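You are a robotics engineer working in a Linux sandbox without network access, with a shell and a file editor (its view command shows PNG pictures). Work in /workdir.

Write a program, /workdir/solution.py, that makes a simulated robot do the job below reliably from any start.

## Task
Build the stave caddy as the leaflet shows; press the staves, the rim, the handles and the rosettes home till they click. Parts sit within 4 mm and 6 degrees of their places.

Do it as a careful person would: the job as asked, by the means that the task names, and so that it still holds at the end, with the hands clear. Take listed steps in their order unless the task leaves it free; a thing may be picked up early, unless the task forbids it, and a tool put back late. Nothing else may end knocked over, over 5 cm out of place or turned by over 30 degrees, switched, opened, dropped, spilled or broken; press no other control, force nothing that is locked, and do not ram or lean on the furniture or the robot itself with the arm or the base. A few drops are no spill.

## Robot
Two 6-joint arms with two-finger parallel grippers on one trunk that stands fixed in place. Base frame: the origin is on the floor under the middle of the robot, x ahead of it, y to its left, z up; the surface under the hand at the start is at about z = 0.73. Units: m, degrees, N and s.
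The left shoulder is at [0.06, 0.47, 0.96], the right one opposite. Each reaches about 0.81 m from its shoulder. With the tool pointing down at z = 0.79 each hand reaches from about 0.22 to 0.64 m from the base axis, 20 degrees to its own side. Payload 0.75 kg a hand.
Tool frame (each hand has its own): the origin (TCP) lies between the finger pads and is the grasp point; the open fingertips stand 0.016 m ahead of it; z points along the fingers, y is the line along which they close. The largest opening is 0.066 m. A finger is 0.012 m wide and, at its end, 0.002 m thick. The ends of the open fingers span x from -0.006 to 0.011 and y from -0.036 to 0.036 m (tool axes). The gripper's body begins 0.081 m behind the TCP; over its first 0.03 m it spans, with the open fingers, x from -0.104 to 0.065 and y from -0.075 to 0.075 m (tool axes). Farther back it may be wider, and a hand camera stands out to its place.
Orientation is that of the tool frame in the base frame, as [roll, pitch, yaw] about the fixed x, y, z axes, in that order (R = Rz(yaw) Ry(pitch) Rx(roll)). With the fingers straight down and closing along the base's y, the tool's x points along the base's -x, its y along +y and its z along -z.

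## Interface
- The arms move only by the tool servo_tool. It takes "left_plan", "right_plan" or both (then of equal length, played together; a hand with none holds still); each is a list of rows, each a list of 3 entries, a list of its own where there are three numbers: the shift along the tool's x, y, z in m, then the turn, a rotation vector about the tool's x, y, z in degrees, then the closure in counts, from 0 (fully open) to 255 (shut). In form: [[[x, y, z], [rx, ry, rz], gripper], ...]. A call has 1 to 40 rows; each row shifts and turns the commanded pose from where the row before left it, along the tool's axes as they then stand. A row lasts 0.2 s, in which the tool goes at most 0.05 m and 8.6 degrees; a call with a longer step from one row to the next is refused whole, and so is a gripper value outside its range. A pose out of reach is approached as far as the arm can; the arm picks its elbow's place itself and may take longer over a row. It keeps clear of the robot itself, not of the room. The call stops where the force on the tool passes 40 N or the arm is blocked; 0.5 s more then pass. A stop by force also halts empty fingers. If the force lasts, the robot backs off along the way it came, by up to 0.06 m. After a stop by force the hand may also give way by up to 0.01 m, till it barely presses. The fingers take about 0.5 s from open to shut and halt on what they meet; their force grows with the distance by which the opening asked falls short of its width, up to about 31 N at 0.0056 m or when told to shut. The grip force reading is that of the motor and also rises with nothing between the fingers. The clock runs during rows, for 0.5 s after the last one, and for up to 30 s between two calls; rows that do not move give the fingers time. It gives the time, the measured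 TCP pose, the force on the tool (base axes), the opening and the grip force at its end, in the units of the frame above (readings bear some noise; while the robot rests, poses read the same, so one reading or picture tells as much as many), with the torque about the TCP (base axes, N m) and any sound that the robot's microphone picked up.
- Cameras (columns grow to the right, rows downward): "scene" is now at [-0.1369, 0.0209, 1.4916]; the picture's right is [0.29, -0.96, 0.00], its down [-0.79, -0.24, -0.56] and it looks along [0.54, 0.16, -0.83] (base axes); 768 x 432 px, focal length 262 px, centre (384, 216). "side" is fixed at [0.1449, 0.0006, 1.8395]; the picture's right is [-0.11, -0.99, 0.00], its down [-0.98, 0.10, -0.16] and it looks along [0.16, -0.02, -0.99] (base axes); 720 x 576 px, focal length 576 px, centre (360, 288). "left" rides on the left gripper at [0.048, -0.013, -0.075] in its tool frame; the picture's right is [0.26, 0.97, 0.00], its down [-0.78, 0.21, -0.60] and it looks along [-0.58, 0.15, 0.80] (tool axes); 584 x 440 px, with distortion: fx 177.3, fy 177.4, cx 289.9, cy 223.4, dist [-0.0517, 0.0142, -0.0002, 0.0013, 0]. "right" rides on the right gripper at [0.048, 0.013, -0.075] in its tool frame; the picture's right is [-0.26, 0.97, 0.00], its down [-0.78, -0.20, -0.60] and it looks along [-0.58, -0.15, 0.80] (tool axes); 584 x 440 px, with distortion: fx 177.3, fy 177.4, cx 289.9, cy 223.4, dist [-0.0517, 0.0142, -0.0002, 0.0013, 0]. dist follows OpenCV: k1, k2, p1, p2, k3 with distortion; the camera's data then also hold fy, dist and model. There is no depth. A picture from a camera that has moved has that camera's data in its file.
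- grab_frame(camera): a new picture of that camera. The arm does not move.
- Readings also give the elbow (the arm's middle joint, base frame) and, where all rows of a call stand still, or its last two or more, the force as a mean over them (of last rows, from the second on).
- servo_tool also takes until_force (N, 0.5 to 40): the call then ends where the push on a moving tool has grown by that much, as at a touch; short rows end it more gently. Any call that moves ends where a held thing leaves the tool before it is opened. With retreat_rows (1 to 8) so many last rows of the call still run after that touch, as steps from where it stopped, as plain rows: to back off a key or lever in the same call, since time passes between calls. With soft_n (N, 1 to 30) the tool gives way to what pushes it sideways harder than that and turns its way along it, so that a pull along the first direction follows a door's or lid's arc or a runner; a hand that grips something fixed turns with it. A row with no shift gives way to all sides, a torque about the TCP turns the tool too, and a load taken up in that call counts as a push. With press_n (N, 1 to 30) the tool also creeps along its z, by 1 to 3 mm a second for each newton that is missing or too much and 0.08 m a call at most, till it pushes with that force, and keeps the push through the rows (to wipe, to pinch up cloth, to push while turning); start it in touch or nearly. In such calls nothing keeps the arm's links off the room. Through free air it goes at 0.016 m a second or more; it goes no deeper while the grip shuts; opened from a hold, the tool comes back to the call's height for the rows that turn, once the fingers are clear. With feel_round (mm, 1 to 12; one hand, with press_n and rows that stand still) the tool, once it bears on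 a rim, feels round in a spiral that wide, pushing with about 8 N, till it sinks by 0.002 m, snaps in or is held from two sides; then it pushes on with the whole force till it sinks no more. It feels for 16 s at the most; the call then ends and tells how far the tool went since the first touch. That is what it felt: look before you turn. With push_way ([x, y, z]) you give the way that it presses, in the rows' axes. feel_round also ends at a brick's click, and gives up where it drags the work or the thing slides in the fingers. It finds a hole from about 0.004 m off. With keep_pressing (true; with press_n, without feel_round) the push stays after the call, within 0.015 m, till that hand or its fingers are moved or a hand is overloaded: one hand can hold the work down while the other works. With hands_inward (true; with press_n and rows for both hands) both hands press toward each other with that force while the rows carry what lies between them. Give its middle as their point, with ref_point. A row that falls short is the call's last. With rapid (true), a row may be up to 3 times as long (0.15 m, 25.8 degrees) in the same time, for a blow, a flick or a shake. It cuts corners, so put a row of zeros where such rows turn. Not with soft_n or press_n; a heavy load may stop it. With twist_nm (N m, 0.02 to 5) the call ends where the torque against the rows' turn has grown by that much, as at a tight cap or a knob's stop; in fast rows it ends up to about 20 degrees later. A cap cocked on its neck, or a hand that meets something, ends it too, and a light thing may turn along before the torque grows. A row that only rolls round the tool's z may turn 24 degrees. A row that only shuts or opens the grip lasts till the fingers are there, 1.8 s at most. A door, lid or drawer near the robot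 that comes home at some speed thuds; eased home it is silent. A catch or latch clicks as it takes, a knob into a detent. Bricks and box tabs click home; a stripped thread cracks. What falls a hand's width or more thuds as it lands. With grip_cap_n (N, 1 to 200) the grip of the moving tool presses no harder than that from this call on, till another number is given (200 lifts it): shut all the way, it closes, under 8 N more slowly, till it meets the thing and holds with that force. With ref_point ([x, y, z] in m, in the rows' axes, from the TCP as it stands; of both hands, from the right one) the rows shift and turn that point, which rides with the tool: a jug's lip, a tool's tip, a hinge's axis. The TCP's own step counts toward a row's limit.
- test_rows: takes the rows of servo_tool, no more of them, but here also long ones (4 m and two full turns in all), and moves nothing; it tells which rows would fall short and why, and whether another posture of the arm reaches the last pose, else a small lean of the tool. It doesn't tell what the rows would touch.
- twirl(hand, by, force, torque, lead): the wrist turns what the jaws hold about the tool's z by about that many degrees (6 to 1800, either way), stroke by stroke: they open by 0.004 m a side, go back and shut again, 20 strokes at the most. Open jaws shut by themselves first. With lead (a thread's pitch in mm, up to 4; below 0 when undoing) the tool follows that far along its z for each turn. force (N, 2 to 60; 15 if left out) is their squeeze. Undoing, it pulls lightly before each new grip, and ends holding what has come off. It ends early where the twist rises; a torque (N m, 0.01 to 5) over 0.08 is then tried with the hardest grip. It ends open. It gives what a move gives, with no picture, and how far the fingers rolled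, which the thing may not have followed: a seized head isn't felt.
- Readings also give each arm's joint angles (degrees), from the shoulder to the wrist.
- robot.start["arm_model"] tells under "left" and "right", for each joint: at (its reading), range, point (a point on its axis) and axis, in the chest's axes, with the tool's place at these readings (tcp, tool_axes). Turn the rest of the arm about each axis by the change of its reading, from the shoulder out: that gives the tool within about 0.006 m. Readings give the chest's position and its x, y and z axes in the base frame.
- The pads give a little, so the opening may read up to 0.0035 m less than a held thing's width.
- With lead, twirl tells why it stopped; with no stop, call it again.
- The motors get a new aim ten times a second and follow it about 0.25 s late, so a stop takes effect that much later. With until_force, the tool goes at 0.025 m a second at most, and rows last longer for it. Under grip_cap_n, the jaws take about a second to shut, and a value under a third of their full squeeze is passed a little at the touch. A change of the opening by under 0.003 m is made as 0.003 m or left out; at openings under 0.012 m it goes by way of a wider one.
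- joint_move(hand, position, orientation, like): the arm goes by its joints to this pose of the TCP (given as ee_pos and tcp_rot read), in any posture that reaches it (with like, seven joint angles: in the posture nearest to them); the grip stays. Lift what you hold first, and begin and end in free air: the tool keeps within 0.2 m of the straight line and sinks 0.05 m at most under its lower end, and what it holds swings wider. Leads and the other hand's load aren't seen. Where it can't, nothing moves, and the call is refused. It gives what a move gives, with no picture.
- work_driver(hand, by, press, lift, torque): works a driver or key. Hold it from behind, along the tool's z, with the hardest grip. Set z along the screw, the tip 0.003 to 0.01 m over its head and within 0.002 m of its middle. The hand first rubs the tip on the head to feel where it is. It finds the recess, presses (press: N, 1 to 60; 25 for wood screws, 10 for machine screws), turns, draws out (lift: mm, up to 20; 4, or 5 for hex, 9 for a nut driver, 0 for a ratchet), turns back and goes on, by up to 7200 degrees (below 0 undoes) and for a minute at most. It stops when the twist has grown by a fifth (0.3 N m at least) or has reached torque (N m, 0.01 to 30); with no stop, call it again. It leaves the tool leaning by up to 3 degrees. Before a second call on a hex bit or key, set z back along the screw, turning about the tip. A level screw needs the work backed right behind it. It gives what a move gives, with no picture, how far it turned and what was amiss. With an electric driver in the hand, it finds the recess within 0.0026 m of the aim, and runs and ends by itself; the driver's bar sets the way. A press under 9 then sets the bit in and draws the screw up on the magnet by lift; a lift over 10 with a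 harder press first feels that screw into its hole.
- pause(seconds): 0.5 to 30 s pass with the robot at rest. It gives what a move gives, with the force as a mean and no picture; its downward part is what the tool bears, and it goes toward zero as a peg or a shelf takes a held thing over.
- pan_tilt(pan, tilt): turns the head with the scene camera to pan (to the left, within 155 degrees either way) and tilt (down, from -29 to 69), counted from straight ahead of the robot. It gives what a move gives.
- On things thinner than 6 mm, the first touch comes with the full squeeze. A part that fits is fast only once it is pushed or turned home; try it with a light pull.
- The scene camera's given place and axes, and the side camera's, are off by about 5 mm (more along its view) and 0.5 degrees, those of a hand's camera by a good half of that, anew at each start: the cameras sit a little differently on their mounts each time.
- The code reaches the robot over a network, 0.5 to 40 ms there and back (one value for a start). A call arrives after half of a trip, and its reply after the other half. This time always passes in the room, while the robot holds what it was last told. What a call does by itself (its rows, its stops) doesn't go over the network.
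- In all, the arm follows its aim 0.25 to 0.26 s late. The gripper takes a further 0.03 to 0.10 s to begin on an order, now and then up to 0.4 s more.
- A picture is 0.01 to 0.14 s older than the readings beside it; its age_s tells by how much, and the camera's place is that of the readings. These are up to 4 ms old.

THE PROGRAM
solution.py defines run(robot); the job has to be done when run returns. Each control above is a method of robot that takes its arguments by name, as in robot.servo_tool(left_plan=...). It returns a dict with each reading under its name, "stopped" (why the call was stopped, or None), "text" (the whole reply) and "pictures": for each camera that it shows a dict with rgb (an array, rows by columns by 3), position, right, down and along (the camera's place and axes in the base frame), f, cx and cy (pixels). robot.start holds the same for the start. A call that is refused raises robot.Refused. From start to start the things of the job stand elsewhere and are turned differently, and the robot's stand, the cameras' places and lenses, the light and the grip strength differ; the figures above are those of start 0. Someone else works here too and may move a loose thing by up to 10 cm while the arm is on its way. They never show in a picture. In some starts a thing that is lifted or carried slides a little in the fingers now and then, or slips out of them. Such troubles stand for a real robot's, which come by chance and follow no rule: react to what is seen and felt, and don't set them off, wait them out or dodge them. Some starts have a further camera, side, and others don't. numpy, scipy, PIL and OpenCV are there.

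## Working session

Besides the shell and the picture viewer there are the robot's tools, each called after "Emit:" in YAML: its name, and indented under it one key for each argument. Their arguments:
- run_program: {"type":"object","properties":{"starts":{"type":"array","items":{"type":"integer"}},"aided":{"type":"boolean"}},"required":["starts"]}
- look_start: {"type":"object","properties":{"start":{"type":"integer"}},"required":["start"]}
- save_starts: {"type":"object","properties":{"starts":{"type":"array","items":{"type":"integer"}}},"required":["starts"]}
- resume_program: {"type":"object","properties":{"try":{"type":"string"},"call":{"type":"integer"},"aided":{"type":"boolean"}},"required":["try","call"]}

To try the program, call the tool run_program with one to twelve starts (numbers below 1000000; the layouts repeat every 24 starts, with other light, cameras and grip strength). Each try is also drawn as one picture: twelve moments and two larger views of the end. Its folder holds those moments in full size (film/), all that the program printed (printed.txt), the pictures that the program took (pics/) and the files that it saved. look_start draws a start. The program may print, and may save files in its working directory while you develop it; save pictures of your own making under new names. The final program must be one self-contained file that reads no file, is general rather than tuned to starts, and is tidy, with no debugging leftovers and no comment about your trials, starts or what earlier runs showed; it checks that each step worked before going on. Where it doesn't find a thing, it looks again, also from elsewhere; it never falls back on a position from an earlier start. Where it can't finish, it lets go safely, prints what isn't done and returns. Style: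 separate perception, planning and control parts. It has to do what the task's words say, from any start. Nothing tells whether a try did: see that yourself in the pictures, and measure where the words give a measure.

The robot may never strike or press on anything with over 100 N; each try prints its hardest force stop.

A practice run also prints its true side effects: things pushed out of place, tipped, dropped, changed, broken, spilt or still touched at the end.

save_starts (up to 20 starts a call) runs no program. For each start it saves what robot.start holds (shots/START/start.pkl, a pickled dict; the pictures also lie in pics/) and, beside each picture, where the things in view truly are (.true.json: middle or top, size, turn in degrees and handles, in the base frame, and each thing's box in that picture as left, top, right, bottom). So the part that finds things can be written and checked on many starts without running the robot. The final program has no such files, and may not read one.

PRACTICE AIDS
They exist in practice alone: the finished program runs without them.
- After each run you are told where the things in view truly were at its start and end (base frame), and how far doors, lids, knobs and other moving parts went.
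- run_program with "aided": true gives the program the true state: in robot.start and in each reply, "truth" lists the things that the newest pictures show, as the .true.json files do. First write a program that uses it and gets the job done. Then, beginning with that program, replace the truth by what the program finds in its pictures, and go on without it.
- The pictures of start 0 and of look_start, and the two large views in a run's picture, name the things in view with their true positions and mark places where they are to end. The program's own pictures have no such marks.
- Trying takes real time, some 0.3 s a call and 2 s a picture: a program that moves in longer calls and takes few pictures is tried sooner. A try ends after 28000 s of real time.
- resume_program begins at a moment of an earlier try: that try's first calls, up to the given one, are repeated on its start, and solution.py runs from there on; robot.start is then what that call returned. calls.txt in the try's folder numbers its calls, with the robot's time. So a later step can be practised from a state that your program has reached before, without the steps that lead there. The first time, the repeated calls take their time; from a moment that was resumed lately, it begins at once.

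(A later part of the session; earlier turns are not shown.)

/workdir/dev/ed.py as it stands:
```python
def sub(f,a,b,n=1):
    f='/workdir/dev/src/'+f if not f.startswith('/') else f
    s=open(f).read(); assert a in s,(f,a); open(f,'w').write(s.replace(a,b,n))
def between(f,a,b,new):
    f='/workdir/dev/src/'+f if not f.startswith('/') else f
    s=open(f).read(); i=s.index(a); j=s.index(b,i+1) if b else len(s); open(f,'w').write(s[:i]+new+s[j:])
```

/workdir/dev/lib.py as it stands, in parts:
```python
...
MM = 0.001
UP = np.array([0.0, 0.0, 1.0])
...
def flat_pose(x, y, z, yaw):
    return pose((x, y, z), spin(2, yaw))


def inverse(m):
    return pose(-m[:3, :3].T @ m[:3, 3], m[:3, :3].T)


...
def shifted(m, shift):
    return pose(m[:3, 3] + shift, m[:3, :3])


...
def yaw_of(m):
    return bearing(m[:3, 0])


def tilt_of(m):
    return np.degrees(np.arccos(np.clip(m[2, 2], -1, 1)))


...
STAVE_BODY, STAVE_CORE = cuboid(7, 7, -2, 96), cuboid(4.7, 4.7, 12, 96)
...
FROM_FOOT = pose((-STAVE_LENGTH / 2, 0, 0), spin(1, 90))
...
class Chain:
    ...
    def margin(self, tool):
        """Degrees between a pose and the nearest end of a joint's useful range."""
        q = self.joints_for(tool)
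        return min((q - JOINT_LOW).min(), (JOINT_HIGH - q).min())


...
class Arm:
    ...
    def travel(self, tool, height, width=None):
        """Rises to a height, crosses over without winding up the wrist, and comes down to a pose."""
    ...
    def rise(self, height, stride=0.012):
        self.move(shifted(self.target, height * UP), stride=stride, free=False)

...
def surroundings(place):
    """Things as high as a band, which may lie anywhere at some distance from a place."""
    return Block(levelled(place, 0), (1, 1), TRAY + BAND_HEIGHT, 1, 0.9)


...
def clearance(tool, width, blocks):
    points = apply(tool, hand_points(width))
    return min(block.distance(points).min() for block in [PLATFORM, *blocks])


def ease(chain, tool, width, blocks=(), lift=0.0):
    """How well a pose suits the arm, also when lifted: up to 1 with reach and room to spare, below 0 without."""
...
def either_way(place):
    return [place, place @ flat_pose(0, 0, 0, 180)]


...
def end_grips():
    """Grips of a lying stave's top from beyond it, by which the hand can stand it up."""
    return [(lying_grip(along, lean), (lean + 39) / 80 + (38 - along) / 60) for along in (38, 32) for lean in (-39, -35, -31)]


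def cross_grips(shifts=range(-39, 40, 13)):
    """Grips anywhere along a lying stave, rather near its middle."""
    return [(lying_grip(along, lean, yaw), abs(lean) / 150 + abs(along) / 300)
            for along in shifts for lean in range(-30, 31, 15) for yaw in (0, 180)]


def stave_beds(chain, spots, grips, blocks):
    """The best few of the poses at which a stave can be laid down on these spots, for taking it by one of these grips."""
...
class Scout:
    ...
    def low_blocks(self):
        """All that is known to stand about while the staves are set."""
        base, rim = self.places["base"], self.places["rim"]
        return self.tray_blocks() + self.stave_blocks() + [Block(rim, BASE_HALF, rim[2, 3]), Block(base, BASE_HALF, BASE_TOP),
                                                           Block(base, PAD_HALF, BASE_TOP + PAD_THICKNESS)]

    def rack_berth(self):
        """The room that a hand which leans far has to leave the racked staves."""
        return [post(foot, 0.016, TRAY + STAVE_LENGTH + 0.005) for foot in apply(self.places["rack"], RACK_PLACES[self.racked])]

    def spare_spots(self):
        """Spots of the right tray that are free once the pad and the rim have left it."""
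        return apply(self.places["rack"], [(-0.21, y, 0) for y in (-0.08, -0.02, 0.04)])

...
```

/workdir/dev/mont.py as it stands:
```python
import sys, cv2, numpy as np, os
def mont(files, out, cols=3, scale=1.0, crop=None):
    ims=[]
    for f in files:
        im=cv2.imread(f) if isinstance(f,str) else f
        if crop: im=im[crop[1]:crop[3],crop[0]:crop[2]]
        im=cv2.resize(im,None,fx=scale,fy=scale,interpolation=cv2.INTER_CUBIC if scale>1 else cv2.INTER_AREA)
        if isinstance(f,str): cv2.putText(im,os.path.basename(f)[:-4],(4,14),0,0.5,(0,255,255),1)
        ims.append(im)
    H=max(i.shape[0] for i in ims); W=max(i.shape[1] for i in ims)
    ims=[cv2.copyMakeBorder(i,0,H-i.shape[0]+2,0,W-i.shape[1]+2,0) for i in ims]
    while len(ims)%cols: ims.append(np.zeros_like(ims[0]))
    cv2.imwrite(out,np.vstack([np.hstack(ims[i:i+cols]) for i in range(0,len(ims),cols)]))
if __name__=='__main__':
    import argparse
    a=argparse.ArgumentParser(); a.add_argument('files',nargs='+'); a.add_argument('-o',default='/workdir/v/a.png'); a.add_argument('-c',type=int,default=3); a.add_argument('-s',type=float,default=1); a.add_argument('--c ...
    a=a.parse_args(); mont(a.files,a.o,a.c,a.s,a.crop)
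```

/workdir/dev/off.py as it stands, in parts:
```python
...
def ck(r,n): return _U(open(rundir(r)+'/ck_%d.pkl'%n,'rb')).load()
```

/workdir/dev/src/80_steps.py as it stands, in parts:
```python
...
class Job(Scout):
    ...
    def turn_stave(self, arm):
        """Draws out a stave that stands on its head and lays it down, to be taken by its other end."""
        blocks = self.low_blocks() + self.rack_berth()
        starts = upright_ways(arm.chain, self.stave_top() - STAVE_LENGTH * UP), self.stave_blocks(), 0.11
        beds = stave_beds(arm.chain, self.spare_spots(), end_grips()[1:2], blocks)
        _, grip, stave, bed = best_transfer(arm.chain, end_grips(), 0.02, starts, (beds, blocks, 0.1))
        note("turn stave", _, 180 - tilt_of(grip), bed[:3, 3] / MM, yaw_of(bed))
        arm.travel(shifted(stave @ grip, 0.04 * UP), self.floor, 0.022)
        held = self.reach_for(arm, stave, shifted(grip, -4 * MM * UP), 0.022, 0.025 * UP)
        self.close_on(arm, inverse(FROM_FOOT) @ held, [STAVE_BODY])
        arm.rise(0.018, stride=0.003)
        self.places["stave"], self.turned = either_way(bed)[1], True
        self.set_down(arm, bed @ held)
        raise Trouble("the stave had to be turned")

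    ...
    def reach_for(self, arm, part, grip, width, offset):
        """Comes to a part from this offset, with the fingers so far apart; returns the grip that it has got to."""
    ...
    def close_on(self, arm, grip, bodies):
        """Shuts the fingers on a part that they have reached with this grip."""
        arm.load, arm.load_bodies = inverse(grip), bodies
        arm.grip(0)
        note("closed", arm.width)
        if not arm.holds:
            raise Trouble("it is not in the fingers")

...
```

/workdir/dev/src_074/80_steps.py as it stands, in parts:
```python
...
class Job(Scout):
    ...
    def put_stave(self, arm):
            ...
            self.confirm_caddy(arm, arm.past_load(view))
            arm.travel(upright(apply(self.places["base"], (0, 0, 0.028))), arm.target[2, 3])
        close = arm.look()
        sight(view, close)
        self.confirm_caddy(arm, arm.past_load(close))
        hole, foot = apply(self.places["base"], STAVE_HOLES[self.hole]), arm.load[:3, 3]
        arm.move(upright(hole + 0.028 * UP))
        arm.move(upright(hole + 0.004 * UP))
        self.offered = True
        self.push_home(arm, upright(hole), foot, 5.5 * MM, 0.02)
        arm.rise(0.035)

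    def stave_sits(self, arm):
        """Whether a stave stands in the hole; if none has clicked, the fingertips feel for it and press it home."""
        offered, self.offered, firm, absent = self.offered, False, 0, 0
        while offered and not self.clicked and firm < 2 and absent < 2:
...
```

```bash
cd /workdir/dev; grep -n "def lying_grip" -A 8 src/60_plan.py; grep -n "def lowest_corner" -A 6 src/60_plan.py; grep -n "FINGERTIP" src/*.py | head -4; grep -h "picked" ../runs/0[6-9]*/log.txt | awk '{print $3,$4,$5,$6,$7,$8}' | tail -30
```

```text
259:def lying_grip(along, lean, yaw=0):
260-    """A grip across a lying stave, before the fingertips have gone down beside it."""
261-    return grip_at(np.array([along, 0, 0.5]) * MM, hand_down(yaw, lean), lowest_corner(lean))
262-
263-
264-def end_grips():
265-    """Grips of a lying stave's top from beyond it, by which the hand can stand it up."""
266-    return [(lying_grip(along, lean), (lean + 39) / 80 + (38 - along) / 60) for along in (38, 32) for lean in (-39, -35, -31)]
267-
105:def lowest_corner(lean):
106-    """The fingertips' lowest point in a hand that leans."""
107-    return np.array([6 * MM * np.clip(lean / 3, -1, 1), 0, FINGERTIP])
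108-
109-
110-def viewpoint(chain, target, distance, turn=0.0, lean=0.0, side=0.0, floor=SAFE_HEIGHT):
111-    """A tool pose from which the camera has the target in its clear view; None if there is none."""
src/60_plan.py:8:FINGERTIP = 16.6 * MM
src/60_plan.py:107:    return np.array([6 * MM * np.clip(lean / 3, -1, 1), 0, FINGERTIP])
src/60_plan.py:217:    return [(grip_at(16 * MM * UP, spin(1, -tilt) @ hand_down(yaw, lean), (0, 0, FINGERTIP - 6 * MM)), abs(lean) / 100)
src/70_job.py:48:        return max(self.floor, self.floor - FINGERTIP - 5 * MM + arm.overhang())
0.007 [ 0.58 0.07 -7.56] [0.4
0.007 [ 0.26 0.3 -4.24] [-2.7
0.0 [ 1.38 0.48 -4.11] [-1.9
0.007 [ 0.51 -0.36 -3.89] [-2.4
0.007 [-0.43 0.03 -7.04] [-1.6 -1.3
0.007 [ 3.7 1.38 -2.96] [-2.5
0.007 [ 0.97 -0.74 -4.48] [-1.5
0.007 [-0.34 1.24 -6.44] [-3.2 -2.6
0.007 [ 1.37 0.49 -6.7 ]
0.007 [ 1.05 -0.89 -6.55] [-4.
0.007 [-0.15 -1.66 -9.02] [-3.6 -4.4
0.007 [ 1. 2.2 -6.3] [-1.
0.007 [-1.18 0.4 -7.44] [ 0.1
0.0 [ 1.61 0.57 -5.03] [-0.3
0.007 [ 1.79 0.55 -3.17] [-3.2
0.007 [ 0.74 0.98 -5.76] [
0.007 [ 1.5 0.7 -6.22] [0.4
0.0 [ 0.21 0.38 -8.03] [-0.9
0.0 [ 0.28 1.07 -6.99] [-0.6
0.007 [-1.12 -0.02 -8.65] [-2.3 -2.3
0.007 [ 0.58 -1.33 -3.83] [-4.2
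0.007 [ 0.58 -1.19 -7.55] [-0.1
0.0 [ 1.47 0.53 -7.35] [0.4
0.0 [6.03 6.06 6.09] [-6.9 -2.8
0.007 [ 0.12 -0.63 -7.54] [-0.4
0.007 [ 1.28 -0.69 -7.26] [-0.3
0.008 [ 0.01 -0.3 -6.42] [
0.007 [ 0.16 0.53 -6.65] [-2.4
0.008 [ 0.47 1.02 -8.33] [-1.7
0.008 [ 0.01 0.88 -7.92] [-2.9
```

```bash
cd /workdir/dev; cat src/70_job.py
```

```text
# ======================================================================================
# The job: what is known of the table, and finding things on it
# ======================================================================================

# Distance, turn, lean and side lean of the views in which an arm learns its offsets.
LEARNING_VIEWS = [(0.22, 0, 0, 0), (0.21, -45, 10, 0), (0.21, 0, 10, -22), (0.21, 45, 10, 0), (0.21, 0, 10, 22),
                  (0.24, 0, 35, 0), (0.28, 20, 0, 0)]
ALL_ROUND = [(0, 0, 0), (-20, 8, -24), (20, 8, 24), (0, 30, 0)]
PLATE_HEIGHTS = {"base": BASE_TOP, "rim": TRAY + RIM_THICKNESS}
MIDDLE_SPOTS = [(x - shift, y - shift) for shift in (0, 0.06) for y in (0.0, 0.12, -0.12) for x in (0.44, 0.32, 0.55)]
LEFT_SPOTS = [(0.43, 0.28), (0.33, 0.22), (0.53, 0.2), (0.56, 0.38), (0.33, 0.4), (0.25, 0.28), (0.45, 0.48), (0.62, 0.28)]
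RIGHT_SPOTS = [(0.33, -0.22), (0.25, -0.25), (0.43, -0.25), (0.33, -0.4), (0.45, -0.42), (0.23, -0.42), (0.33, -0.1),
               (0.55, -0.3), (0.55, -0.48), (0.33, -0.58)]


class Scout:
    """Looks for the parts with the hands' cameras and remembers where they are."""

    def __init__(self, robot):
        self.left, self.right = Arm(robot, "left"), Arm(robot, "right")
        self.records, self.outlines, self.table_views = [], {}, []
        self.places, self.rosettes, self.mistaken = {}, [], []
        self.looks, self.layers, self.rimmed, self.handles = 0, 0, False, []
        self.floor, self.on_rim, self.caught, self.offered = SAFE_HEIGHT, [], None, False
        self.standing = np.zeros(len(STAVE_HOLES), bool)
        self.racked = np.ones(len(RACK_PLACES), bool)

    def home(self, arm):
        return pose((0.33, -0.36 * arm.chain.side, 1.0), hand_down(20 * arm.chain.side))

    def park(self, arm):
        if gap(arm.target, self.home(arm))[0] > 0.02:
            arm.travel(self.home(arm), 0.94)

    def look_at(self, arm, target, *how):
        """Pictures the target; None if the arm cannot get such a view."""
        floor = self.crossing(arm)
        tool = viewpoint(arm.chain, np.asarray(target, float), *how, floor=floor)
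        if tool is None:
            return None
        arm.travel(tool, floor)
        return arm.past_load(arm.look())

    def crossing(self, arm):
        """The height at which a hand, with what it holds, clears all that is on the table."""
        return max(self.floor, self.floor - FINGERTIP - 5 * MM + arm.overhang())

    def sweep(self, arm, spots):
        """Overviews of these spots of the table, one after the other."""
        for (x, y), turn in zip(spots, itertools.cycle((0, -30, 25))):
            view = self.look_at(arm, (x, y, TRAY), 0.3, turn)
            if view is not None:
                yield view, (x, y)

    def near(self, arm, place, spots):
        """Views of a place: two close ones, then overviews about it and of other spots."""
        for _ in range(2):
            self.looks += 1
            turn = (0, 30, -30)[self.looks % 3]
            view = self.look_at(arm, place - (0, 0.12 * arm.chain.side * (arm.overhang() > 0.04), 0), 0.22, turn)
            if view is not None:
                yield view, place[:2]
        around = [place[:2] + shift for shift in ((0, 0), (0.08, 0), (0, 0.1), (0, -0.1))]
        yield from self.sweep(arm, around + spots)

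    def learn(self, arm, name, spots, views):
        """Finds a plate and pictures it from several sides, for the arm's calibration."""
        z, taken, sightings = PLATE_HEIGHTS[name], [], []

        def study(view):
            found = sight_plates(view, z).get(name)
            taken.append(view)
            sightings.extend([found] if found else [])
            return found

        for overview, _ in self.sweep(arm, spots):
            glimpse = study(overview) or sight_plates(overview, z, least=5).get(name)
            for how in views if glimpse else []:
                view = self.look_at(arm, glimpse.plate[:3, 3], *how)
                glimpse = view and study(view) or glimpse
            if len(sightings) > len(views) / 2:
                break
        if not sightings:
            raise Trouble("the %s is not to be seen" % name)
        self.records += [(arm.chain, name, z, sighting) for sighting in sightings]
        if arm.chain not in self.outlines:
            arm.gains = colour_gains(sightings)
            note("gains", arm.gains)
            arm.chain.mount_error, self.outlines[arm.chain] = sight_fingers(arm.chain, taken)
        plates = calibrate(self.records, self.outlines)
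        for (_, kind, height, _), plate in zip(self.records, plates):
            self.places[kind] = levelled(plate, height)
        self.table_views += [(arm.chain, view) for view in taken]
        for chain, view in self.table_views:
            view.camera = chain.true_pose(view.joints) @ chain.mount()

    def get_ready(self):
        """Calibrates both arms on the base and the rim, and finds the stave rack."""
        for arm in (self.left, self.right):
            arm.jump(self.home(arm))
        self.learn(self.left, "base", MIDDLE_SPOTS, LEARNING_VIEWS)
        self.park(self.left)
        self.learn(self.right, "base", [self.places["base"][:2, 3]] + MIDDLE_SPOTS, LEARNING_VIEWS)
        self.learn(self.right, "rim", RIGHT_SPOTS, LEARNING_VIEWS[:4])
        self.seek_rack()
        for _, view in self.table_views[-4:]:
            self.note_rosettes(view)

    def seek_rack(self):
        """Finds the stave rack, starting behind the rim."""
        for spot in [self.places["rim"][:2, 3] + (0.2, -0.07), (0.5, -0.3), (0.6, -0.3), (0.5, -0.4), (0.5, -0.2)]:
            views = [self.look_at(self.right, (*spot, 0.78), 0.24, turn, 15) for turn in (-25, 25)]
            views = [view for view in views if view is not None]
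            if views:
                rack, scores = find_rack(views, spot)
                note("rack", rack[:2, 3], scores)
                if np.median(scores) > 0.15:
                    self.places["rack"] = rack
                    self.note_rosettes(views[0])
                    return
        raise Trouble("the staves are not to be seen")

    def note_rosettes(self, view, middle=None):
        """Notes the rosettes that a view shows about a point or the right tray, and returns them."""
        view = view.behind([apply(self.places["base"], CADDY_BODY)] * self.rimmed)
        seen = find_rosettes(view, apply(self.places["rack"], TRAY_MIDDLE) if middle is None else middle, 0.26, TRAY)
        self.rosettes = seen + [old for old in self.rosettes if all(apart(old, new) > 0.02 for new in seen)]
        return seen

    def layer_height(self, more=0):
        return BASE_TOP + (self.layers + more) * BAND_HEIGHT

    def rim_seat(self, above=0.0):
        return levelled(self.places["base"], STAVE_TOP + above)

    def off_base(self, points):
        """How far the nearest of these points lies beside the base; negative over it."""
        return Block(self.places["base"], BASE_HALF, 1).distance(points).min()

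    def caddy_guesses(self, view):
        """Poses at which the view may show the base, beginning with the known one."""
        known = self.places["base"]
        yield known
        if self.rimmed:
            yield from rim_guesses(view, known[:2, 3], 0.22, STAVE_TOP)
        yield from find_pads(view, known[:2, 3], 0.2, BASE_TOP)
        if self.layers:
            yield from band_guesses(view, known[:2, 3], 0.25, self.layer_height(-1))
        sighting = sight_plates(view, BASE_TOP).get("base")
        if sighting:
            yield sighting.plate

    def spot_caddy(self, view):
        """Notes the base's pose if the view shows it; returns whether it does."""
        known, fits = self.places["base"], []
        for guess in self.caddy_guesses(view):
            guess = turned_like(levelled(guess, BASE_TOP), known)
            if self.rimmed:
                rim = levelled(guess, STAVE_TOP)
                hidden = view.behind([apply(rim, body) for body in self.on_rim])
                fits.append(fit_rim(hidden, rim, (5, 5, 1.5, 0.3, 0.3, 3)))
            else:
                fits.append(fit_caddy(view, guess, self.standing, self.layers)[:2])
            if fits[-1][1] > 0.72:
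                break
        place, backing = max(fits, key=lambda fit: fit[1])
        note("caddy", (place - known)[:3, 3] / MM, wrap(yaw_of(place) - yaw_of(known)), [f[1] for f in fits])
        if backing > 0.53:
            self.places["base"] = levelled(place, BASE_TOP)
        return backing > 0.53

    def seek_caddy(self, arm):
        """Finds the base where it was, or else near by; returns the view that shows it."""
        middle = self.places["base"][:3, 3] + 0.06 * self.rimmed * UP
        for view, _ in self.near(arm, middle, MIDDLE_SPOTS):
            if self.spot_caddy(view):
                return view
        raise Trouble("the base is not to be seen")

    def seek_pad(self):
        """Finds the pad in two views that agree, and notes the rosettes that they show."""
        arm = self.right
        start = self.places["pad"] if "pad" in self.places else self.places["rack"] @ flat_pose(-0.2, -0.09, 0, 0)
        for view, spot in self.near(arm, start[:3, 3], RIGHT_SPOTS + MIDDLE_SPOTS):
            for pad in find_pads(view, spot, 0.25, TRAY, ANY_LEVEL):
                second = self.look_at(arm, pad[:3, 3], 0.19, -25)
                for again in find_pads(second, pad[:2, 3], 0.1, pad[2, 3], ANY_LEVEL) if second else []:
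                    if apart(again, pad) < 0.012:
                        self.places["pad"] = fit_pad([view, second], again, ANY_LEVEL)[0]
                        self.note_rosettes(view)
                        return self.places["pad"]
        raise Trouble("the pad is not to be seen")

    def past_staves(self, view):
        """The view without what the standing staves hide."""
        return view.behind([apply(self.places["base"], STAVE_CORE + hole - HOLE_DEPTH * UP) for hole in STAVE_HOLES[self.standing]])

    def past_upright(self, view):
        """The view without what the standing and the racked staves hide."""
        return self.past_staves(view).behind([apply(self.places["rack"], STAVE_CORE + foot) for foot in RACK_PLACES[self.racked]])

    def all_round(self, arm, target, distance):
        """Views of a target from several sides, for finding a fallen stave."""
        arm.closure = 0
        views = (self.look_at(arm, target, distance, *how) for how in ALL_ROUND)
        return [self.past_upright(view) for view in views if view is not None]

    def seek_stave(self):
        """Finds a fallen stave, along the way from the rack to the base and then all about.

        What looks like one is looked at closely; if nothing is clear, the likeliest is taken.
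        """
        base, rack, checked = self.places["base"][:2, 3], self.places["rack"][:2, 3], []
        spots = [self.places["stave"][:2, 3]] if "stave" in self.places else []
        between = (base + rack) / 2
        spots += [base, between, between - (0.15, 0), rack, base + (0, 0.12), base + (0.15, 0), rack - (0.2, 0.05), rack + (0.12, 0)]
        for spot in spots:
            views = self.all_round(self.right, (*spot, TRAY), 0.26)
            fits = [fit_lying_stave(views[k:] + views[:k], guess) for k in range(len(views))
                    for guess in lying_guesses(views[k], spot, 0.18)]
            for stave, likeness in sorted(fits, key=lambda fit: -fit[1]):
                others = self.mistaken + [fit[0] for fit in checked]
                if likeness > 0.17 and all(apart(stave, other) > 0.015 for other in others):
                    close = self.all_round(self.right, stave[:3, 3], 0.17)
                    checked.append(fit_lying_stave(close + views * (len(close) < 3), stave, range(-8, 9, 4)))
                    note("lying?", stave[:3, 3] / MM, likeness, checked[-1][0][:3, 3] / MM, yaw_of(checked[-1][0]), tilt_of(checked[-1][0]), checked[-1][1], len(close))
                    if checked[-1][1] > 0.27:
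                        return checked[-1][0]
        stave, likeness = max(checked, key=lambda fit: fit[1], default=(None, 0))
        if likeness < 0.2:
            self.mistaken, self.racked[self.slot] = [], True
            raise Trouble("the stave that has left the rack is not to be seen")
        return stave

    def sight_laid_pad(self, arm):
        """The pose of the pad on or near the base; None if it is not there."""
        arm.closure = 0
        view, base = self.past_staves(self.seek_caddy(arm)), self.places["base"]
        fits = [fit_pad([view], guess, (5, 5, 5)) for guess in [base] + pad_guesses(view, base[:2, 3], 0.15, BASE_TOP)]
        pad, backing = max(fits, key=lambda fit: fit[1])
        note("pad on base", apply(inverse(base), pad[:3, 3]) / MM, wrap(yaw_of(pad) - yaw_of(base), 180), [f[1] for f in fits])
        return turned_like(pad, base) if backing > 0.45 else None

    def seek_band(self, colour):
        """Finds a band in two views that agree, and notes the other bands that they show."""
        arm = self.left
        start = self.places[colour][:3, 3] if colour in self.places else np.array([*LEFT_SPOTS[0], TRAY])
        for view, spot in self.near(arm, start, LEFT_SPOTS + MIDDLE_SPOTS):
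            band = self.note_bands(view, spot).get(colour)
            second = None if band is None else self.look_at(arm, band[:3, 3], 0.22, -25)
            again = second and self.note_bands(second, band[:2, 3]).get(colour)
            if again is not None and gap(turned_like(again, band), band)[0] < 0.012:
                self.places[colour] = fit_band([view, second], again)[0]
                return self.places[colour]
        raise Trouble("the %s band is not to be seen" % colour)

    def note_bands(self, view, middle):
        """Notes the loose bands that a view shows, and returns them by colour."""
        found = {colour: place for colour, place in find_bands(view, middle, 0.28, TRAY).items()
                 if gap(place, self.places["base"])[0] > 0.08}
        self.places.update(found)
        return found

    def seek_rim(self):
        base = self.places["base"]
        for view, _ in self.near(self.right, self.places["rim"][:3, 3], [base[:2, 3]] + RIGHT_SPOTS + MIDDLE_SPOTS):
            rim = find_rim(view, base)
            if rim is not None:
                self.places["rim"] = levelled(rim, rim[2, 3]) if tilt_of(rim) < 4 else rim
                return self.places["rim"]
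        raise Trouble("the rim is not to be seen")

    def seek_handle(self):
        """Finds a handle in its rack."""
        slots = [self.places["rack"] @ slot for slot in HANDLE_SLOTS]
        for view, _ in self.near(self.right, (self.places["rack"] @ HANDLE_RACK)[:3, 3], []):
            self.note_rosettes(view)
            for slot in slots:
                note("handle?", handle_shows(view, slot))
                if handle_shows(view, slot) > 0.5:
                    return slot
        raise Trouble("no handle is to be seen")

    def seek_rosette(self):
        """Finds a loose rosette in two views that agree."""
        arm = self.right
        start = self.rosettes[0][:3, 3] if self.rosettes else apply(self.places["rack"], TRAY_MIDDLE)
        for view, spot in self.near(arm, start, RIGHT_SPOTS + MIDDLE_SPOTS):
            for rosette in self.note_rosettes(view, spot):
                second = self.look_at(arm, rosette[:3, 3], 0.2, -30, 15)
                for again in find_rosettes(second, rosette[:2, 3], 0.04, TRAY) if second else []:
                    place, likeness = max((fit_rosette([view, second], shifted(again, lower * UP), 6) for lower in (0, TABLE - TRAY)),
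                                          key=lambda fit: fit[1])
                    note("rosette", place[:3, 3] / MM, tilt_of(place), yaw_of(place), likeness)
                    if likeness > 0.36 and footing(place) < TRAY + 0.025:
                        self.rosettes = [other for other in self.rosettes if apart(other, place) > 0.025]
                        return place
        raise Trouble("no rosette is to be seen")

    def band_blocks(self):
        """The bands that wait for their turn."""
        return [Block(self.places[colour], np.add(BAND_HALF, BAND_WALL / 2), TRAY + BAND_HEIGHT, BAND_CORNER, BAND_WALL)
                for colour in BANDS[self.layers + 1:] if colour in self.places]

    def tray_blocks(self, without=None):
        """What stands on the right tray, but for the stave in one slot."""
        rack = self.places["rack"]
        blocks = [Block(rack, (0.035, 0.112), TRAY + RACK_HEIGHT), Block(rack @ ROSETTE_RACK, (0.012, 0.045), TRAY + 0.014),
                  Block(rack @ HANDLE_RACK, HANDLE_RACK_HALF, TRAY + 0.013)]
        blocks += [Block(rack @ slot, (0.046, 0.007), TRAY + 0.055) for slot in HANDLE_SLOTS if len(self.handles) < 2]
        blocks += [post(apply(rack, RACK_PLACES[slot]), STAVE_RADIUS, TRAY + STAVE_LENGTH)
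                   for slot in np.flatnonzero(self.racked) if slot != without]
        return blocks + [post(rosette[:3, 3], ROSETTE_RADIUS, footing(rosette) + HEART_TOP) for rosette in self.rosettes]

    def low_blocks(self):
        """All that is known to stand about while the staves are set."""
        base, rim = self.places["base"], self.places["rim"]
        return self.tray_blocks() + self.stave_blocks() + [Block(rim, BASE_HALF, rim[2, 3]), Block(base, BASE_HALF, BASE_TOP),
                                                           Block(base, PAD_HALF, BASE_TOP + PAD_THICKNESS)]

    def rack_berth(self):
        """The room that a hand which leans far has to leave the racked staves."""
        return [post(foot, 0.016, TRAY + STAVE_LENGTH + 0.005) for foot in apply(self.places["rack"], RACK_PLACES[self.racked])]

    def spare_spots(self):
        """Spots of the right tray that are free once the pad and the rim have left it."""
        return apply(self.places["rack"], [(-0.21, y, 0) for y in (-0.08, -0.02, 0.04)])

    def caddy_blocks(self):
        """The caddy with its bands and its bare staves, or with its rim and its handles."""
        rim = self.rim_seat()
        if not self.rimmed:
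            return self.stave_blocks() + [Block(rim, BASE_HALF, self.layer_height(), BAND_CORNER, BAND_WALL)]
        return [Block(rim, (0.072, 0.056), STAVE_TOP - 0.008)] + [Block(rim @ seat, (0.04, 0.005), STAVE_TOP + HANDLE_TOP)
                                                                  for seat in self.handles]

    def stave_blocks(self):
        return [post(hole, STAVE_RADIUS, STAVE_TOP) for hole in apply(self.places["base"], STAVE_HOLES[self.standing])]
```

```bash
cd /workdir/dev; cat > /tmp/e.py <<'EOF'
from ed import *
sub("80_steps.py", '''        arm.travel(shifted(stave @ grip, 0.04 * UP), self.floor, 0.022)
        held = self.reach_for(arm, stave, shifted(grip, -4 * MM * UP), 0.022, 0.025 * UP)
        self.close_on(arm, inverse(FROM_FOOT) @ held, [STAVE_BODY])
        arm.rise(0.018, stride=0.003)
        self.places["stave"], self.turned = either_way(bed)[1], True
''', '''        self.offered = True
        arm.travel(shifted(stave @ grip, 0.04 * UP), self.floor, 0.022)
        held = self.reach_for(arm, stave, shifted(grip, -10 * MM * UP), 0.022, 0.025 * UP)
        self.close_on(arm, inverse(FROM_FOOT) @ held, [STAVE_BODY])
        arm.rise(0.018, stride=0.003)
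        self.places["stave"], self.turned, self.offered = either_way(bed)[1], True, False
''')
EOF
./py /tmp/e.py; cat > x11.py <<'EOF'
_ts = Job.take_stave
def take_stave(self, arm):
    if self.tries > 5: raise SystemError
    _ts(self, arm)
Job.take_stave = take_stave
EOF
./mres.sh "[('081_start155',116,'job.upended=job.turned=False; job.persist(job.right, job.take_stave, job.put_stave, job.stave_sits); job.mind_pad(job.right)')]" x11.py
```

```text
(no output)
```

Emit:
resume_program:
  try: "081_start155"
  call: 116
  aided: true

```text
start 155: the program ran to its end; ended at 785 s after 304 calls; force stops 0; side effects: none; picture: runs/094_start155/film.png
truly, at the start (base frame, m): drilled caddy base middle [0.36, -0.018, 0.739], turned -160.0 degrees; lining pad middle [0.211, -0.399, 0.745], turned -164.0 degrees; plaited band middle [0.422, 0.179, 0.747], turned -4.0 degrees; plaited band middle [0.227, 0.376, 0.747], turned -169.0 degrees; plaited band middle [0.498, 0.382, 0.747], turned 5.0 degrees; plaited band middle [0.273, 0.213, 0.747], turned -76.0 degrees; wooden stave middle [0.425, -0.196, 0.786], turned -91.0 degrees; wooden stave middle [0.424, -0.246, 0.786], turned -91.0 degrees; wooden stave middle [0.423, -0.296, 0.786], turned -91.0 degrees; wooden stave middle [0.423, -0.346, 0.786], turned -91.0 degrees; wooden stave middle [0.422, -0.396, 0.786], turned -91.0 degrees; wooden stave middle [0.47, -0.197, 0.786], turned -91.0 degrees; wooden stave middle [0.469, -0.247, 0.786], turned -91.0 degrees; wooden stave middle [0.468, -0.297, 0.786], turned -91.0 degrees; wooden stave middle [0.468, -0.347, 0.786], turned -91.0 degrees; wooden stave middle [0.467, -0.397, 0.786], turned -91.0 degrees
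truly, at the end (base frame, m): drilled caddy base middle [0.311, -0.005, 0.739], turned 171.0 degrees; lining pad middle [0.312, -0.006, 0.755], turned 172.0 degrees; plaited band middle [0.422, 0.179, 0.747], turned -4.0 degrees; plaited band middle [0.227, 0.376, 0.747], turned -169.0 degrees; plaited band middle [0.498, 0.382, 0.747], turned 5.0 degrees; plaited band middle [0.273, 0.213, 0.747], turned -76.0 degrees; wooden stave middle [0.241, -0.371, 0.743], turned 44.0 degrees; wooden stave middle [0.424, -0.246, 0.786], turned -91.0 degrees; wooden stave middle [0.423, -0.296, 0.786], turned -91.0 degrees; wooden stave middle [0.469, -0.197, 0.786], turned -91.0 degrees; wooden stave middle [0.469, -0.247, 0.786], turned -91.0 degrees; wooden stave middle [0.468, -0.297, 0.786], turned -91.0 degrees; wooden stave middle [0.467, -0.397, 0.786], turned -91.0 degrees; drilled caddy rim middle [0.229, -0.224, 0.744], turned -91.0 degrees; pegged handle middle [0.345, -0.185, 0.768], turned -91.0 degrees; rosette pin middle [0.389, -0.294, 0.749], turned -1.0 degrees
```

```bash
cd /workdir/runs; grep -v "land\|pad " 094_start155/log.txt | cut -c1-170 | sed -n 12,110p
```

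```text
[167] stray? [ -1.94 -31.72   0.  ] 0.083 [  2.52 -19.63  93.94] 0.229
[183] lying? [275.29 -73.07 734.25] 0.313 [274.17 -73.86 735.28] 165.973 0.85 0.399 4
[183] RESYNC right [-0.    0.08  0.09 -0.1  -0.04  0.02  0.07  0.04  0.06  0.09  0.14 -0.35]
[187] caddy [0.2  0.49 0.  ] -0.002 [1.]
[187] gather False 0.726 35.0 2
[189] lying again [ 0.52  1.28 -0.67] 1.869 0.452
[191] reached [-0.57  1.07 -0.27]
[193] picked 0.008 [ 1.26  1.03 -6.09] [-1.6 -1.2  2.3]
[196] caddy [-0.04 -0.85 -0.  ] -0.088 [1.]
[198] held [ 0.45  1.3  -0.66] 1.094 0.791
[200] held [ 0.06 -0.22 -0.15] 1.507 0.878
[200] caddy [-1.49  1.73  0.  ] 0.549 [0.3  0.36]
[210] press 2 [  6.    4.7  -1.3 -11.5  13.9] [  9.5   9.6  -4.  -13.5  20.1] 0
[211] try -0.4 0 [-0.52 -1.39  4.28] [ 1.03  1.68 -2.79] [ 10.08  -4.03 -13.04] [ 0.3  0.5 -0.7]
[215] caddy [-0.11  0.25  0.  ] 0.562 [0.95]
[217] caddy [ 0.24 -0.09  0.  ] -0.028 [0.96]
[217] in hole? [ 8.09 -7.96  0.33] 0.719
[229] press 8 [ 6.  -0.5 -0.1  0.6  5.6] [30.5  0.1  0.8  0.5 34.2] 0
[231] tapped False 1 0
[233] caddy [-0.14  0.08  0.  ] 0.083 [0.92]
[235] caddy [0.08 0.02 0.  ] -0.026 [0.94]
[235] in hole? [-0.24  0.24  1.  ] 0.949
[249] press 8 [ 6.  -0.1  0.7  0.4 10.6] [30.5  0.6 -0.1  0.6 33.9] 0
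[251] tapped False 2 0
[251] turn stave 0.901 39.0 [ 241.18 -372.49  741.48] -45.0
[254] reached [-0.73 -0.37 -0.01]
[255] closed 0.008
[260] TROUBLE the stave had to be turned
[265] caddy [-0.3  -0.27 -0.  ] -0.053 [1.]
[273] stray? [ -1.2  -31.55   0.  ] 0.077 [ 0.36 -1.71 95.98] 0.263
[289] lying? [ 246.15 -369.65  740.57] 0.467 [ 246.1  -368.87  741.37] 135.039 0.664 0.457 4
[291] caddy [-0.09  0.09  0.  ] 0.071 [1.]
[291] gather False -9.177 31.0 2
[291] move stave right -0.679 [40.5  -0.   18.09] 15.0 [ 241.18 -372.49  741.48] -45.0 0.0
[291] move stave left -0.534 [-26.    0.   17.1] 0.0 [454.   -19.74 736.5 ] -150.0 24.0
[291] TROUBLE the stave lies out of the hands' reach
[296] caddy [ 0.47 -0.04  0.  ] 0.056 [1.]
[304] stray? [ -2.26 -31.7    0.  ] 0.087 [  2.71 -19.84  93.89] 0.234
[320] lying? [ 340.17 -360.73  756.31] 0.242 [ 342.32 -361.36  755.6 ] 82.155 12.124 0.141 4
[356] RESYNC right [ 0.14 -0.12  0.02 -0.35  0.05 -0.03 -0.05 -0.07  0.01  0.22  0.19  0.35]
[382] TROUBLE the stave that has left the rack is not to be seen
[385] RESYNC right [ 0.14 -0.12  0.02 -0.35  0.02 -0.14 -0.05 -0.07  0.01  0.3   0.19  0.35]
[388] stave 0 hole 2 15.0
[389] racked [-0.55 -0.    0.01] 0.642 0.009
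[389] leans? [-22.38  -8.68  92.95] 0.419
[391] caddy [-0.1  -0.01 -0.  ] -0.042 [1.]
[399] stray? [ 22.25 -33.02   0.  ] 0.077 [-2.87  0.57 95.96] 0.241
[415] lying? [ 246.59 -369.71  740.43] 0.48 [ 245.98 -369.11  741.27] 135.005 0.024 0.48 4
[417] caddy [-0.34 -0.22  0.  ] 0.065 [1.]
[417] gather False -9.469 31.0 2
[417] move stave right -0.764 [-13.    0.   17.1] 0.0 [ 241.15 -373.04  741.49] -60.0 0.0
[417] move stave left -0.533 [-26.    0.   17.1] 0.0 [454.   -19.74 736.5 ] -150.0 24.0
[417] TROUBLE the stave lies out of the hands' reach
[420] END
```

```bash
cd /workdir/dev; sed -n 1,160p src/60_plan.py; cat off.py | head -60; ls ../runs/094_start155
```

```text
# ======================================================================================
# Planning
# ======================================================================================

SAFE_HEIGHT, TOP_HEIGHT = 0.875, 0.91
FINGERTIP = 16.6 * MM
# Cross-sections of a finger: z, the span of x, and the span of y from its inner face (mm).
FINGER_SECTIONS = np.array([(16.6, -6, 6, 0, 2), (5, -7, 10, 0, 7), (-10, -12, 14, 2, 14), (-26, -18, 18, 4, 22),
                            (-45, -25, 27, 6, 30), (-65, -30, 27, 6, 42)])
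# The gripper's rail, its camera and what stands out behind: spans of x, y and z (mm).
BODY_BOXES = [((-30, 30), (-75, 75), (-111, -81)), ((0, 68), (-36, 36), (-120, -72)),
              ((-104, 0), (-36, 36), (-120, -81)), ((-45, 45), (-45, 45), (-220, -120))]


@functools.lru_cache(None)
def hand_points(width):
    """Points on the surface of a hand with this opening, in the tool frame."""
    points = []
    for z in np.r_[np.linspace(16.6, -14, 9), -20, -26, -35, -45, -55, -65]:
        x0, x1, y0, y1 = (np.interp(-z, -FINGER_SECTIONS[:, 0], column) for column in FINGER_SECTIONS.T[1:])
        ring = [(x0, y0), (x0, (y0 + y1) / 2), (0.5 * x0, y1), (0, y1), (0.5 * x1, y1), (x1, (y0 + y1) / 2), (x1, y0), (0, y0)]
        points += [(x, side * (y + width / MM / 2), z) for x, y in ring for side in (-1, 1)]
    for box in BODY_BOXES:
        points += itertools.product(*(np.linspace(low, high, int((high - low) / 16) + 2) for low, high in box))
    return np.array(points) * MM


class Block:
    """Something to keep clear of: an upright prism with rounded corners, hollow if it has a wall."""

    def __init__(self, place, half, top, radius=0.0, wall=None):
        self.inward, self.half, self.top, self.radius, self.wall = inverse(place), half, top, radius, wall

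    def distance(self, points):
        local = apply(self.inward, points)
        aside = box_distance(local[..., 0], local[..., 1], *self.half, self.radius)
        if self.wall:
            aside = np.abs(aside + self.wall / 2) - self.wall / 2
        above = points[..., 2] - self.top
        return np.hypot(np.maximum(aside, 0), np.maximum(above, 0)) + np.minimum(np.maximum(aside, above), 0)


def post(point, radius, top):
    return Block(pose(point), (radius, radius), top, radius)


def surroundings(place):
    """Things as high as a band, which may lie anywhere at some distance from a place."""
    return Block(levelled(place, 0), (1, 1), TRAY + BAND_HEIGHT, 1, 0.9)


PLATFORM = Block(pose(), (PLATFORM_EDGE, 0.7), 0.845)


def clearance(tool, width, blocks):
    points = apply(tool, hand_points(width))
    return min(block.distance(points).min() for block in [PLATFORM, *blocks])


def ease(chain, tool, width, blocks=(), lift=0.0):
    """How well a pose suits the arm, also when lifted: up to 1 with reach and room to spare, below 0 without."""
    reach = min(chain.margin(tool), chain.margin(shifted(tool, lift * UP)), 10) / 10
    if reach < -1:
        return reach - 10
    room = min(clearance(tool, width, blocks) / (6 * MM), 1)
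    return 0.8 * min(reach, room) + 0.1 * (reach + room)


def best_transfer(chain, grips, width, starts, ends):
    """The easiest way to take a part from one place to another.

    grips are tool poses in the part's frame, each with a price. starts and ends each hold the part's
    poses that are as good as one another, the blocks there and the lift needed.
    Returns the ease, the grip and the part's poses at the start and at the end.
    """
    plans = []
    for grip, price in grips:
        chosen = [max(((ease(chain, place @ grip, width, blocks, lift) - 0.05 * twist(chain, place @ grip), place)
                       for place in places), key=lambda choice: choice[0]) for places, blocks, lift in (starts, ends)]
        eases = [choice[0] for choice in chosen]
        plans.append((0.8 * min(eases) + 0.1 * sum(eases) - price, grip, chosen[0][1], chosen[1][1]))
    return max(plans, key=lambda plan: plan[0])


def twist(chain, tool):
    """How far the wrist is rolled, in quarter turns."""
    return np.abs(chain.solve(tool)[[3, 5]]).sum() / 90


def either_way(place):
    return [place, place @ flat_pose(0, 0, 0, 180)]


def any_way(place):
    return [place @ flat_pose(0, 0, 0, yaw) for yaw in range(0, 360, 10)]


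def grip_at(place, rotation, point):
    """The tool pose with this rotation that has a point of the tool at a place."""
    return pose(place - rotation @ point, rotation)


def lowest_corner(lean):
    """The fingertips' lowest point in a hand that leans."""
    return np.array([6 * MM * np.clip(lean / 3, -1, 1), 0, FINGERTIP])


def viewpoint(chain, target, distance, turn=0.0, lean=0.0, side=0.0, floor=SAFE_HEIGHT):
    """A tool pose from which the camera has the target in its clear view; None if there is none."""
    out = bearing(target - chain.shoulder)
    for back, extra in itertools.product((0, 0.03, 0.06, 0.1), sorted(range(-32, 60, 4), key=lambda e: abs(e - 1))):
        rotation = from_rotvec(side * heading(out)) @ hand_down(out + turn, lean + extra, out)
        eye = target - (distance + back) * rotation @ unit([-0.1, 0, 1])
        tool = pose(eye - rotation @ chain.mount()[:3, 3], rotation)
        if tool[2, 3] > floor and eye[0] > 0.2 and chain.margin(tool) > 3:
            return tool
    return None


def work_spot(points, room, base):
    """Where both arms reach the base best, a spot farther out for turning it on the way, and a clearing behind."""
    labels, _ = ndimage.label(room > 0.04)
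    own = labels == labels.ravel()[np.linalg.norm((points - base[:3, 3])[..., :2], axis=-1).argmin()]

    def nearest(ideal, wanted):
        cost = np.linalg.norm(points[..., :2] - ideal, axis=-1) + 3 * np.maximum(wanted - room, 0) + ~own
        return flat_pose(*points.reshape(-1, 3)[cost.argmin(), :2], BASE_TOP, -10)

    spot = nearest((0.31, -0.02), 0.072)
    return spot, nearest(spot[:2, 3] + (0.09, 0), 0.088), levelled(nearest(spot[:2, 3] + (0.145, 0), 0.06), TABLE)[:3, 3]


def plan_haul(chain, start, end):
    """Merit, grip and opening for hauling the base by two fingertips set into two of its holes."""
    plans = []
    for (a, b), lean in itertools.product(itertools.permutations(STAVE_HOLES, 2), (41, 36, 31)):
        width = round(np.linalg.norm(b - a) - 2 * MM, 4)
        if 0.03 < width < 0.06:
            grip = grip_at((a + b) / 2, hand_down(bearing(b - a) - 90, lean), lowest_corner(lean))
            tools = [blend(start, end, share) @ grip for share in (0, 0.5, 1)]
            worst = min(ease(chain, tool, width, lift=0.03) for tool in tools)
            price = (41 - lean) / 40 + 0.3 * (width < 0.05) + 0.1 * max(twist(chain, tool) for tool in tools)
            plans.append((min(worst, 0.6) - price, grip, width))
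    return max(plans, key=lambda plan: plan[0])


def pad_grips(shifts=(0, -12, 12, -24, 24), leans=range(-30, 31, 6)):
    """Grips across the pad's width, with the fingertips just above its underside."""
    return [(grip_at(np.array([x, 0, 3]) * MM, hand_down(0, lean), lowest_corner(lean)), abs(lean) / 150 + abs(x) / 100)
            for x in shifts for lean in leans]


def roomier_place(chain, pad, blocks):
    """A pose near by to which the pad can be slid, and at which it can be gripped."""
    def merit(change):
        end = moved(pad, change)
        swept = np.vstack([apply(blend(pad, end, share), PAD_CORE[0]) for share in (0.5, 1)])
        room = min(block.distance(swept).min() for block in blocks)
from lib import *
import pickle,json,glob,os,time
np.set_printoptions(suppress=True,linewidth=220,precision=2)
def rundir(r): return r if os.path.isdir(r) else sorted(glob.glob(f'/workdir/runs/{r}*'))[0]
import functools
@functools.lru_cache(64)
def rec(r):
    R=pickle.load(open(rundir(r)+'/rec.pkl','rb'))
    for h in ('left','right'):
        fs=sorted((f for f in glob.glob(f'{rundir(r)}/pics/*_{h}.png') if not os.path.basename(f).startswith('000')),key=lambda f:int(os.path.basename(f).split('_')[0]))
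        vs=[d for d in R['views'] if d['hand']==h]
        for d,f in zip(vs[::-1],fs[::-1]): d['file']=f
    return R
LENS=dict(f=177.3,fy=177.4,cx=289.9,cy=223.4,dist=[-0.0517,0.0142,-0.0002,0.0013,0])
import geo
_p=geo.start(0)['pictures']['right']; LENS={k:_p[k] for k in LENS}
def chain_of(d):
    ch=Chain(d['hand']); ch.offsets=d['offsets']; ch.mount_error=d['mount']; return ch
def load(r,d,ch=None):
    rgb=cv2.imread(d['file'])[...,::-1]
    ch=ch or chain_of(d)
    v=View(dict(LENS,rgb=rgb),ch.true_pose(d['joints'])@ch.mount(),d['joints'],d['width']); mask_fingers(v,ch.mount()); (d["width"]>0.06 and mask_platform(v)); v.n=d['n']; v.truth=d.get('truth'); v.chain=ch; v.hand=d['hand']
    return v
def getview(r,n,ch=None): return load(r,[d for d in rec(r)['views'] if d['n']==n][0],ch)
def bgr(v): return np.ascontiguousarray(np.clip(v.rgb if hasattr(v,'rgb') else v,0,255).astype(np.uint8)[...,::-1])
def draw(v,pts=(),scale=2,colour=(0,255,0),im=None,r=1):
    if im is None: im=cv2.resize(bgr(v),None,fx=scale,fy=scale,interpolation=cv2.INTER_CUBIC)
    for u in v.project(np.asarray(pts).reshape(-1,3)) if len(pts) else []:
        if np.abs(u).max()<2000: cv2.circle(im,tuple(int(round(c*16)) for c in (u+0.5)*scale-0.5),r*16,colour,-1,cv2.LINE_AA,4)
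    return im
def ortho(v,frame,hx,hy,res=0.25e-3):
    xs=np.arange(-hx,hx,res)+res/2; ys=np.arange(-hy,hy,res)+res/2
    P=np.stack(np.broadcast_arrays(xs[None,:],-ys[:,None],0.),-1)
    u=v.project(apply(frame,P)).astype(np.float32)
    return cv2.remap(bgr(v),u,None,cv2.INTER_CUBIC)
from mont import mont
def things(name,truth): return [t for t in truth or [] if name in t['name']]
import lib as _lib
class _U(pickle.Unpickler):
    def persistent_load(self,i): return None
    def find_class(self,m,n): return getattr(_lib,n) if hasattr(_lib,n) and isinstance(getattr(_lib,n),type) and not m.startswith(('numpy','scipy')) else super().find_class(m,n)
def ck(r,n): return _U(open(rundir(r)+'/ck_%d.pkl'%n,'rb')).load()
calls.txt
film
film.png
log.txt
pics
printed.txt
rec.pkl
solution.py
```

```bash
cd /workdir/dev; cat > /tmp/q.py <<'EOF'
from off import *
job = ck("081_start155",116)
job.racked[0]=False
ch = job.right.chain
print(job.places["rack"][:3,3], yaw_of(job.places["rack"]), job.spare_spots(), [r[:3,3] for r in job.rosettes])
stave = flat_pose(0.246,-0.369,0.7425,135)
blocks = job.low_blocks()+[surroundings(stave)]
beds = stave_beds(ch, job.spare_spots(), end_grips()[1:2], job.low_blocks()+job.rack_berth())
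print([(b[:2,3].round(3), round(yaw_of(b))) for b in beds])
for g,p in cross_grips([-26,0,26]):
    print(g[:3,3]/MM, round(180-tilt_of(g)), round(yaw_of(g)), "start %.2f"%ease(ch, stave@g, 0.018, blocks, 0.1), "margin %.1f"%ch.margin(stave@g), "clear %.1f"%(clearance(stave@g,0.018,blocks)/MM), "bed", np.array([ease(ch,b@g,0.018,job.low_blocks(),0.06) for b in beds]), np.array([ch.margin(b@g) for b in beds]))
EOF
./py /tmp/q.py
```

```text
[ 0.45 -0.29  0.74] -0.34340821716611397 [[ 0.24 -0.37  0.74]
 [ 0.24 -0.31  0.74]
 [ 0.24 -0.25  0.74]] [array([ 0.39, -0.29,  0.74]), array([ 0.37, -0.41,  0.74])]
[(array([ 0.24, -0.37]), -60), (array([ 0.24, -0.37]), -45)]
[-22.9    0.    17.88] 30 180 start -6.51 margin 8.8 clear -44.0 bed [-0.57  0.02] [12.5  16.09]
[-29.1   -0.    17.88] 30 0 start 1.00 margin 24.0 clear 22.5 bed [ -8.31 -10.03] [16.1   9.94]
[-27.5    0.    18.09] 15 180 start -4.24 margin 9.0 clear -28.9 bed [-0.99 -0.4 ] [ 9.36 10.58]
[-24.5   -0.    18.09] 15 0 start 1.00 margin 16.8 clear 21.7 bed [-5.02 -5.04] [11.25  7.34]
[-26.    0.   17.1] 0 180 start -0.56 margin 11.9 clear -4.4 bed [-2.07 -2.09] [9.08 7.72]
[-26.    0.   17.1] 0 0 start 1.00 margin 11.9 clear 7.1 bed [-0.88 -0.95] [9.08 7.72]
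[-24.5   -0.    18.09] 15 180 start 1.00 margin 16.8 clear 19.1 bed [-4.01 -4.95] [11.25  7.34]
[-27.5    0.    18.09] 15 0 start -0.96 margin 9.0 clear -7.0 bed [-0.99 -0.4 ] [ 9.36 10.58]
[-29.1   -0.    17.88] 30 180 start 0.79 margin 7.7 clear 30.9 bed [-5.6  -8.16] [10.23  7.89]
[-22.9    0.    17.88] 30 0 start -3.68 margin 8.8 clear -25.1 bed [-0.6  -0.01] [7.2  6.43]
[ 3.1   0.   17.88] 30 180 start -8.45 margin 9.6 clear -57.0 bed [0.41 1.  ] [14.73 19.32]
[-3.1  -0.   17.88] 30 0 start 1.00 margin 20.4 clear 22.4 bed [-6.65 -9.18] [13.61  8.5 ]
[-1.5   0.   18.09] 15 180 start -4.88 margin 8.4 clear -33.1 bed [-0.4   0.19] [10.44 12.9 ]
[ 1.5  -0.   18.09] 15 0 start 0.64 margin 14.0 clear 3.6 bed [-4.85 -5.04] [9.85 7.23]
[ 0.   0.  17.1] 0 180 start -0.56 margin 10.1 clear -4.4 bed [-0.96 -2.07] [8.91 8.91]
[ 0.   0.  17.1] 0 0 start -1.48 margin 10.1 clear -10.5 bed [-0.72 -0.72] [8.91 8.91]
[ 1.5  -0.   18.09] 15 180 start 0.64 margin 14.0 clear 3.6 bed [-2.3 -3.8] [9.85 7.23]
[-1.5   0.   18.09] 15 0 start -3.07 margin 8.4 clear -21.0 bed [-0.4   0.19] [10.44 12.9 ]
[-3.1  -0.   17.88] 30 180 start 0.79 margin 7.7 clear 22.4 bed [-4.48 -6.05] [9.96 7.53]
[ 3.1   0.   17.88] 30 0 start -5.31 margin 9.3 clear -36.0 bed [0.38 0.7 ] [7.49 6.68]
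[29.1   0.   17.88] 30 180 start -9.87 margin 11.0 clear -66.5 bed [1. 1.] [17.44 22.93]
[22.9  -0.   17.88] 30 0 start 0.71 margin 17.2 clear 4.1 bed [-4.96 -7.12] [11.63  7.71]
[24.5   0.   18.09] 15 180 start -4.88 margin 8.5 clear -33.1 bed [0.34 1.  ] [12.12 15.7 ]
[27.5  -0.   18.09] 15 0 start -0.24 margin 11.7 clear -2.3 bed [-3.14 -4.98] [9.07 7.81]
[26.   0.  17.1] 0 180 start -0.57 margin 8.9 clear -4.4 bed [-0.72  0.45] [ 9.39 10.71]
[26.   0.  17.1] 0 0 start -1.92 margin 8.9 clear -13.4 bed [-0.72 -0.71] [ 9.39 10.71]
[27.5  -0.   18.09] 15 180 start -0.24 margin 11.7 clear -2.3 bed [-2.15 -1.53] [9.07 7.81]
[24.5   0.   18.09] 15 0 start -4.78 margin 8.5 clear -32.5 bed [0.34 1.  ] [12.12 15.7 ]
[22.9  -0.   17.88] 30 180 start 0.69 margin 7.5 clear 4.1 bed [-4.19 -3.93] [9.68 7.51]
[29.1   0.   17.88] 30 0 start -7.43 margin 9.5 clear -50.1 bed [0.79 0.71] [7.72 6.78]
```

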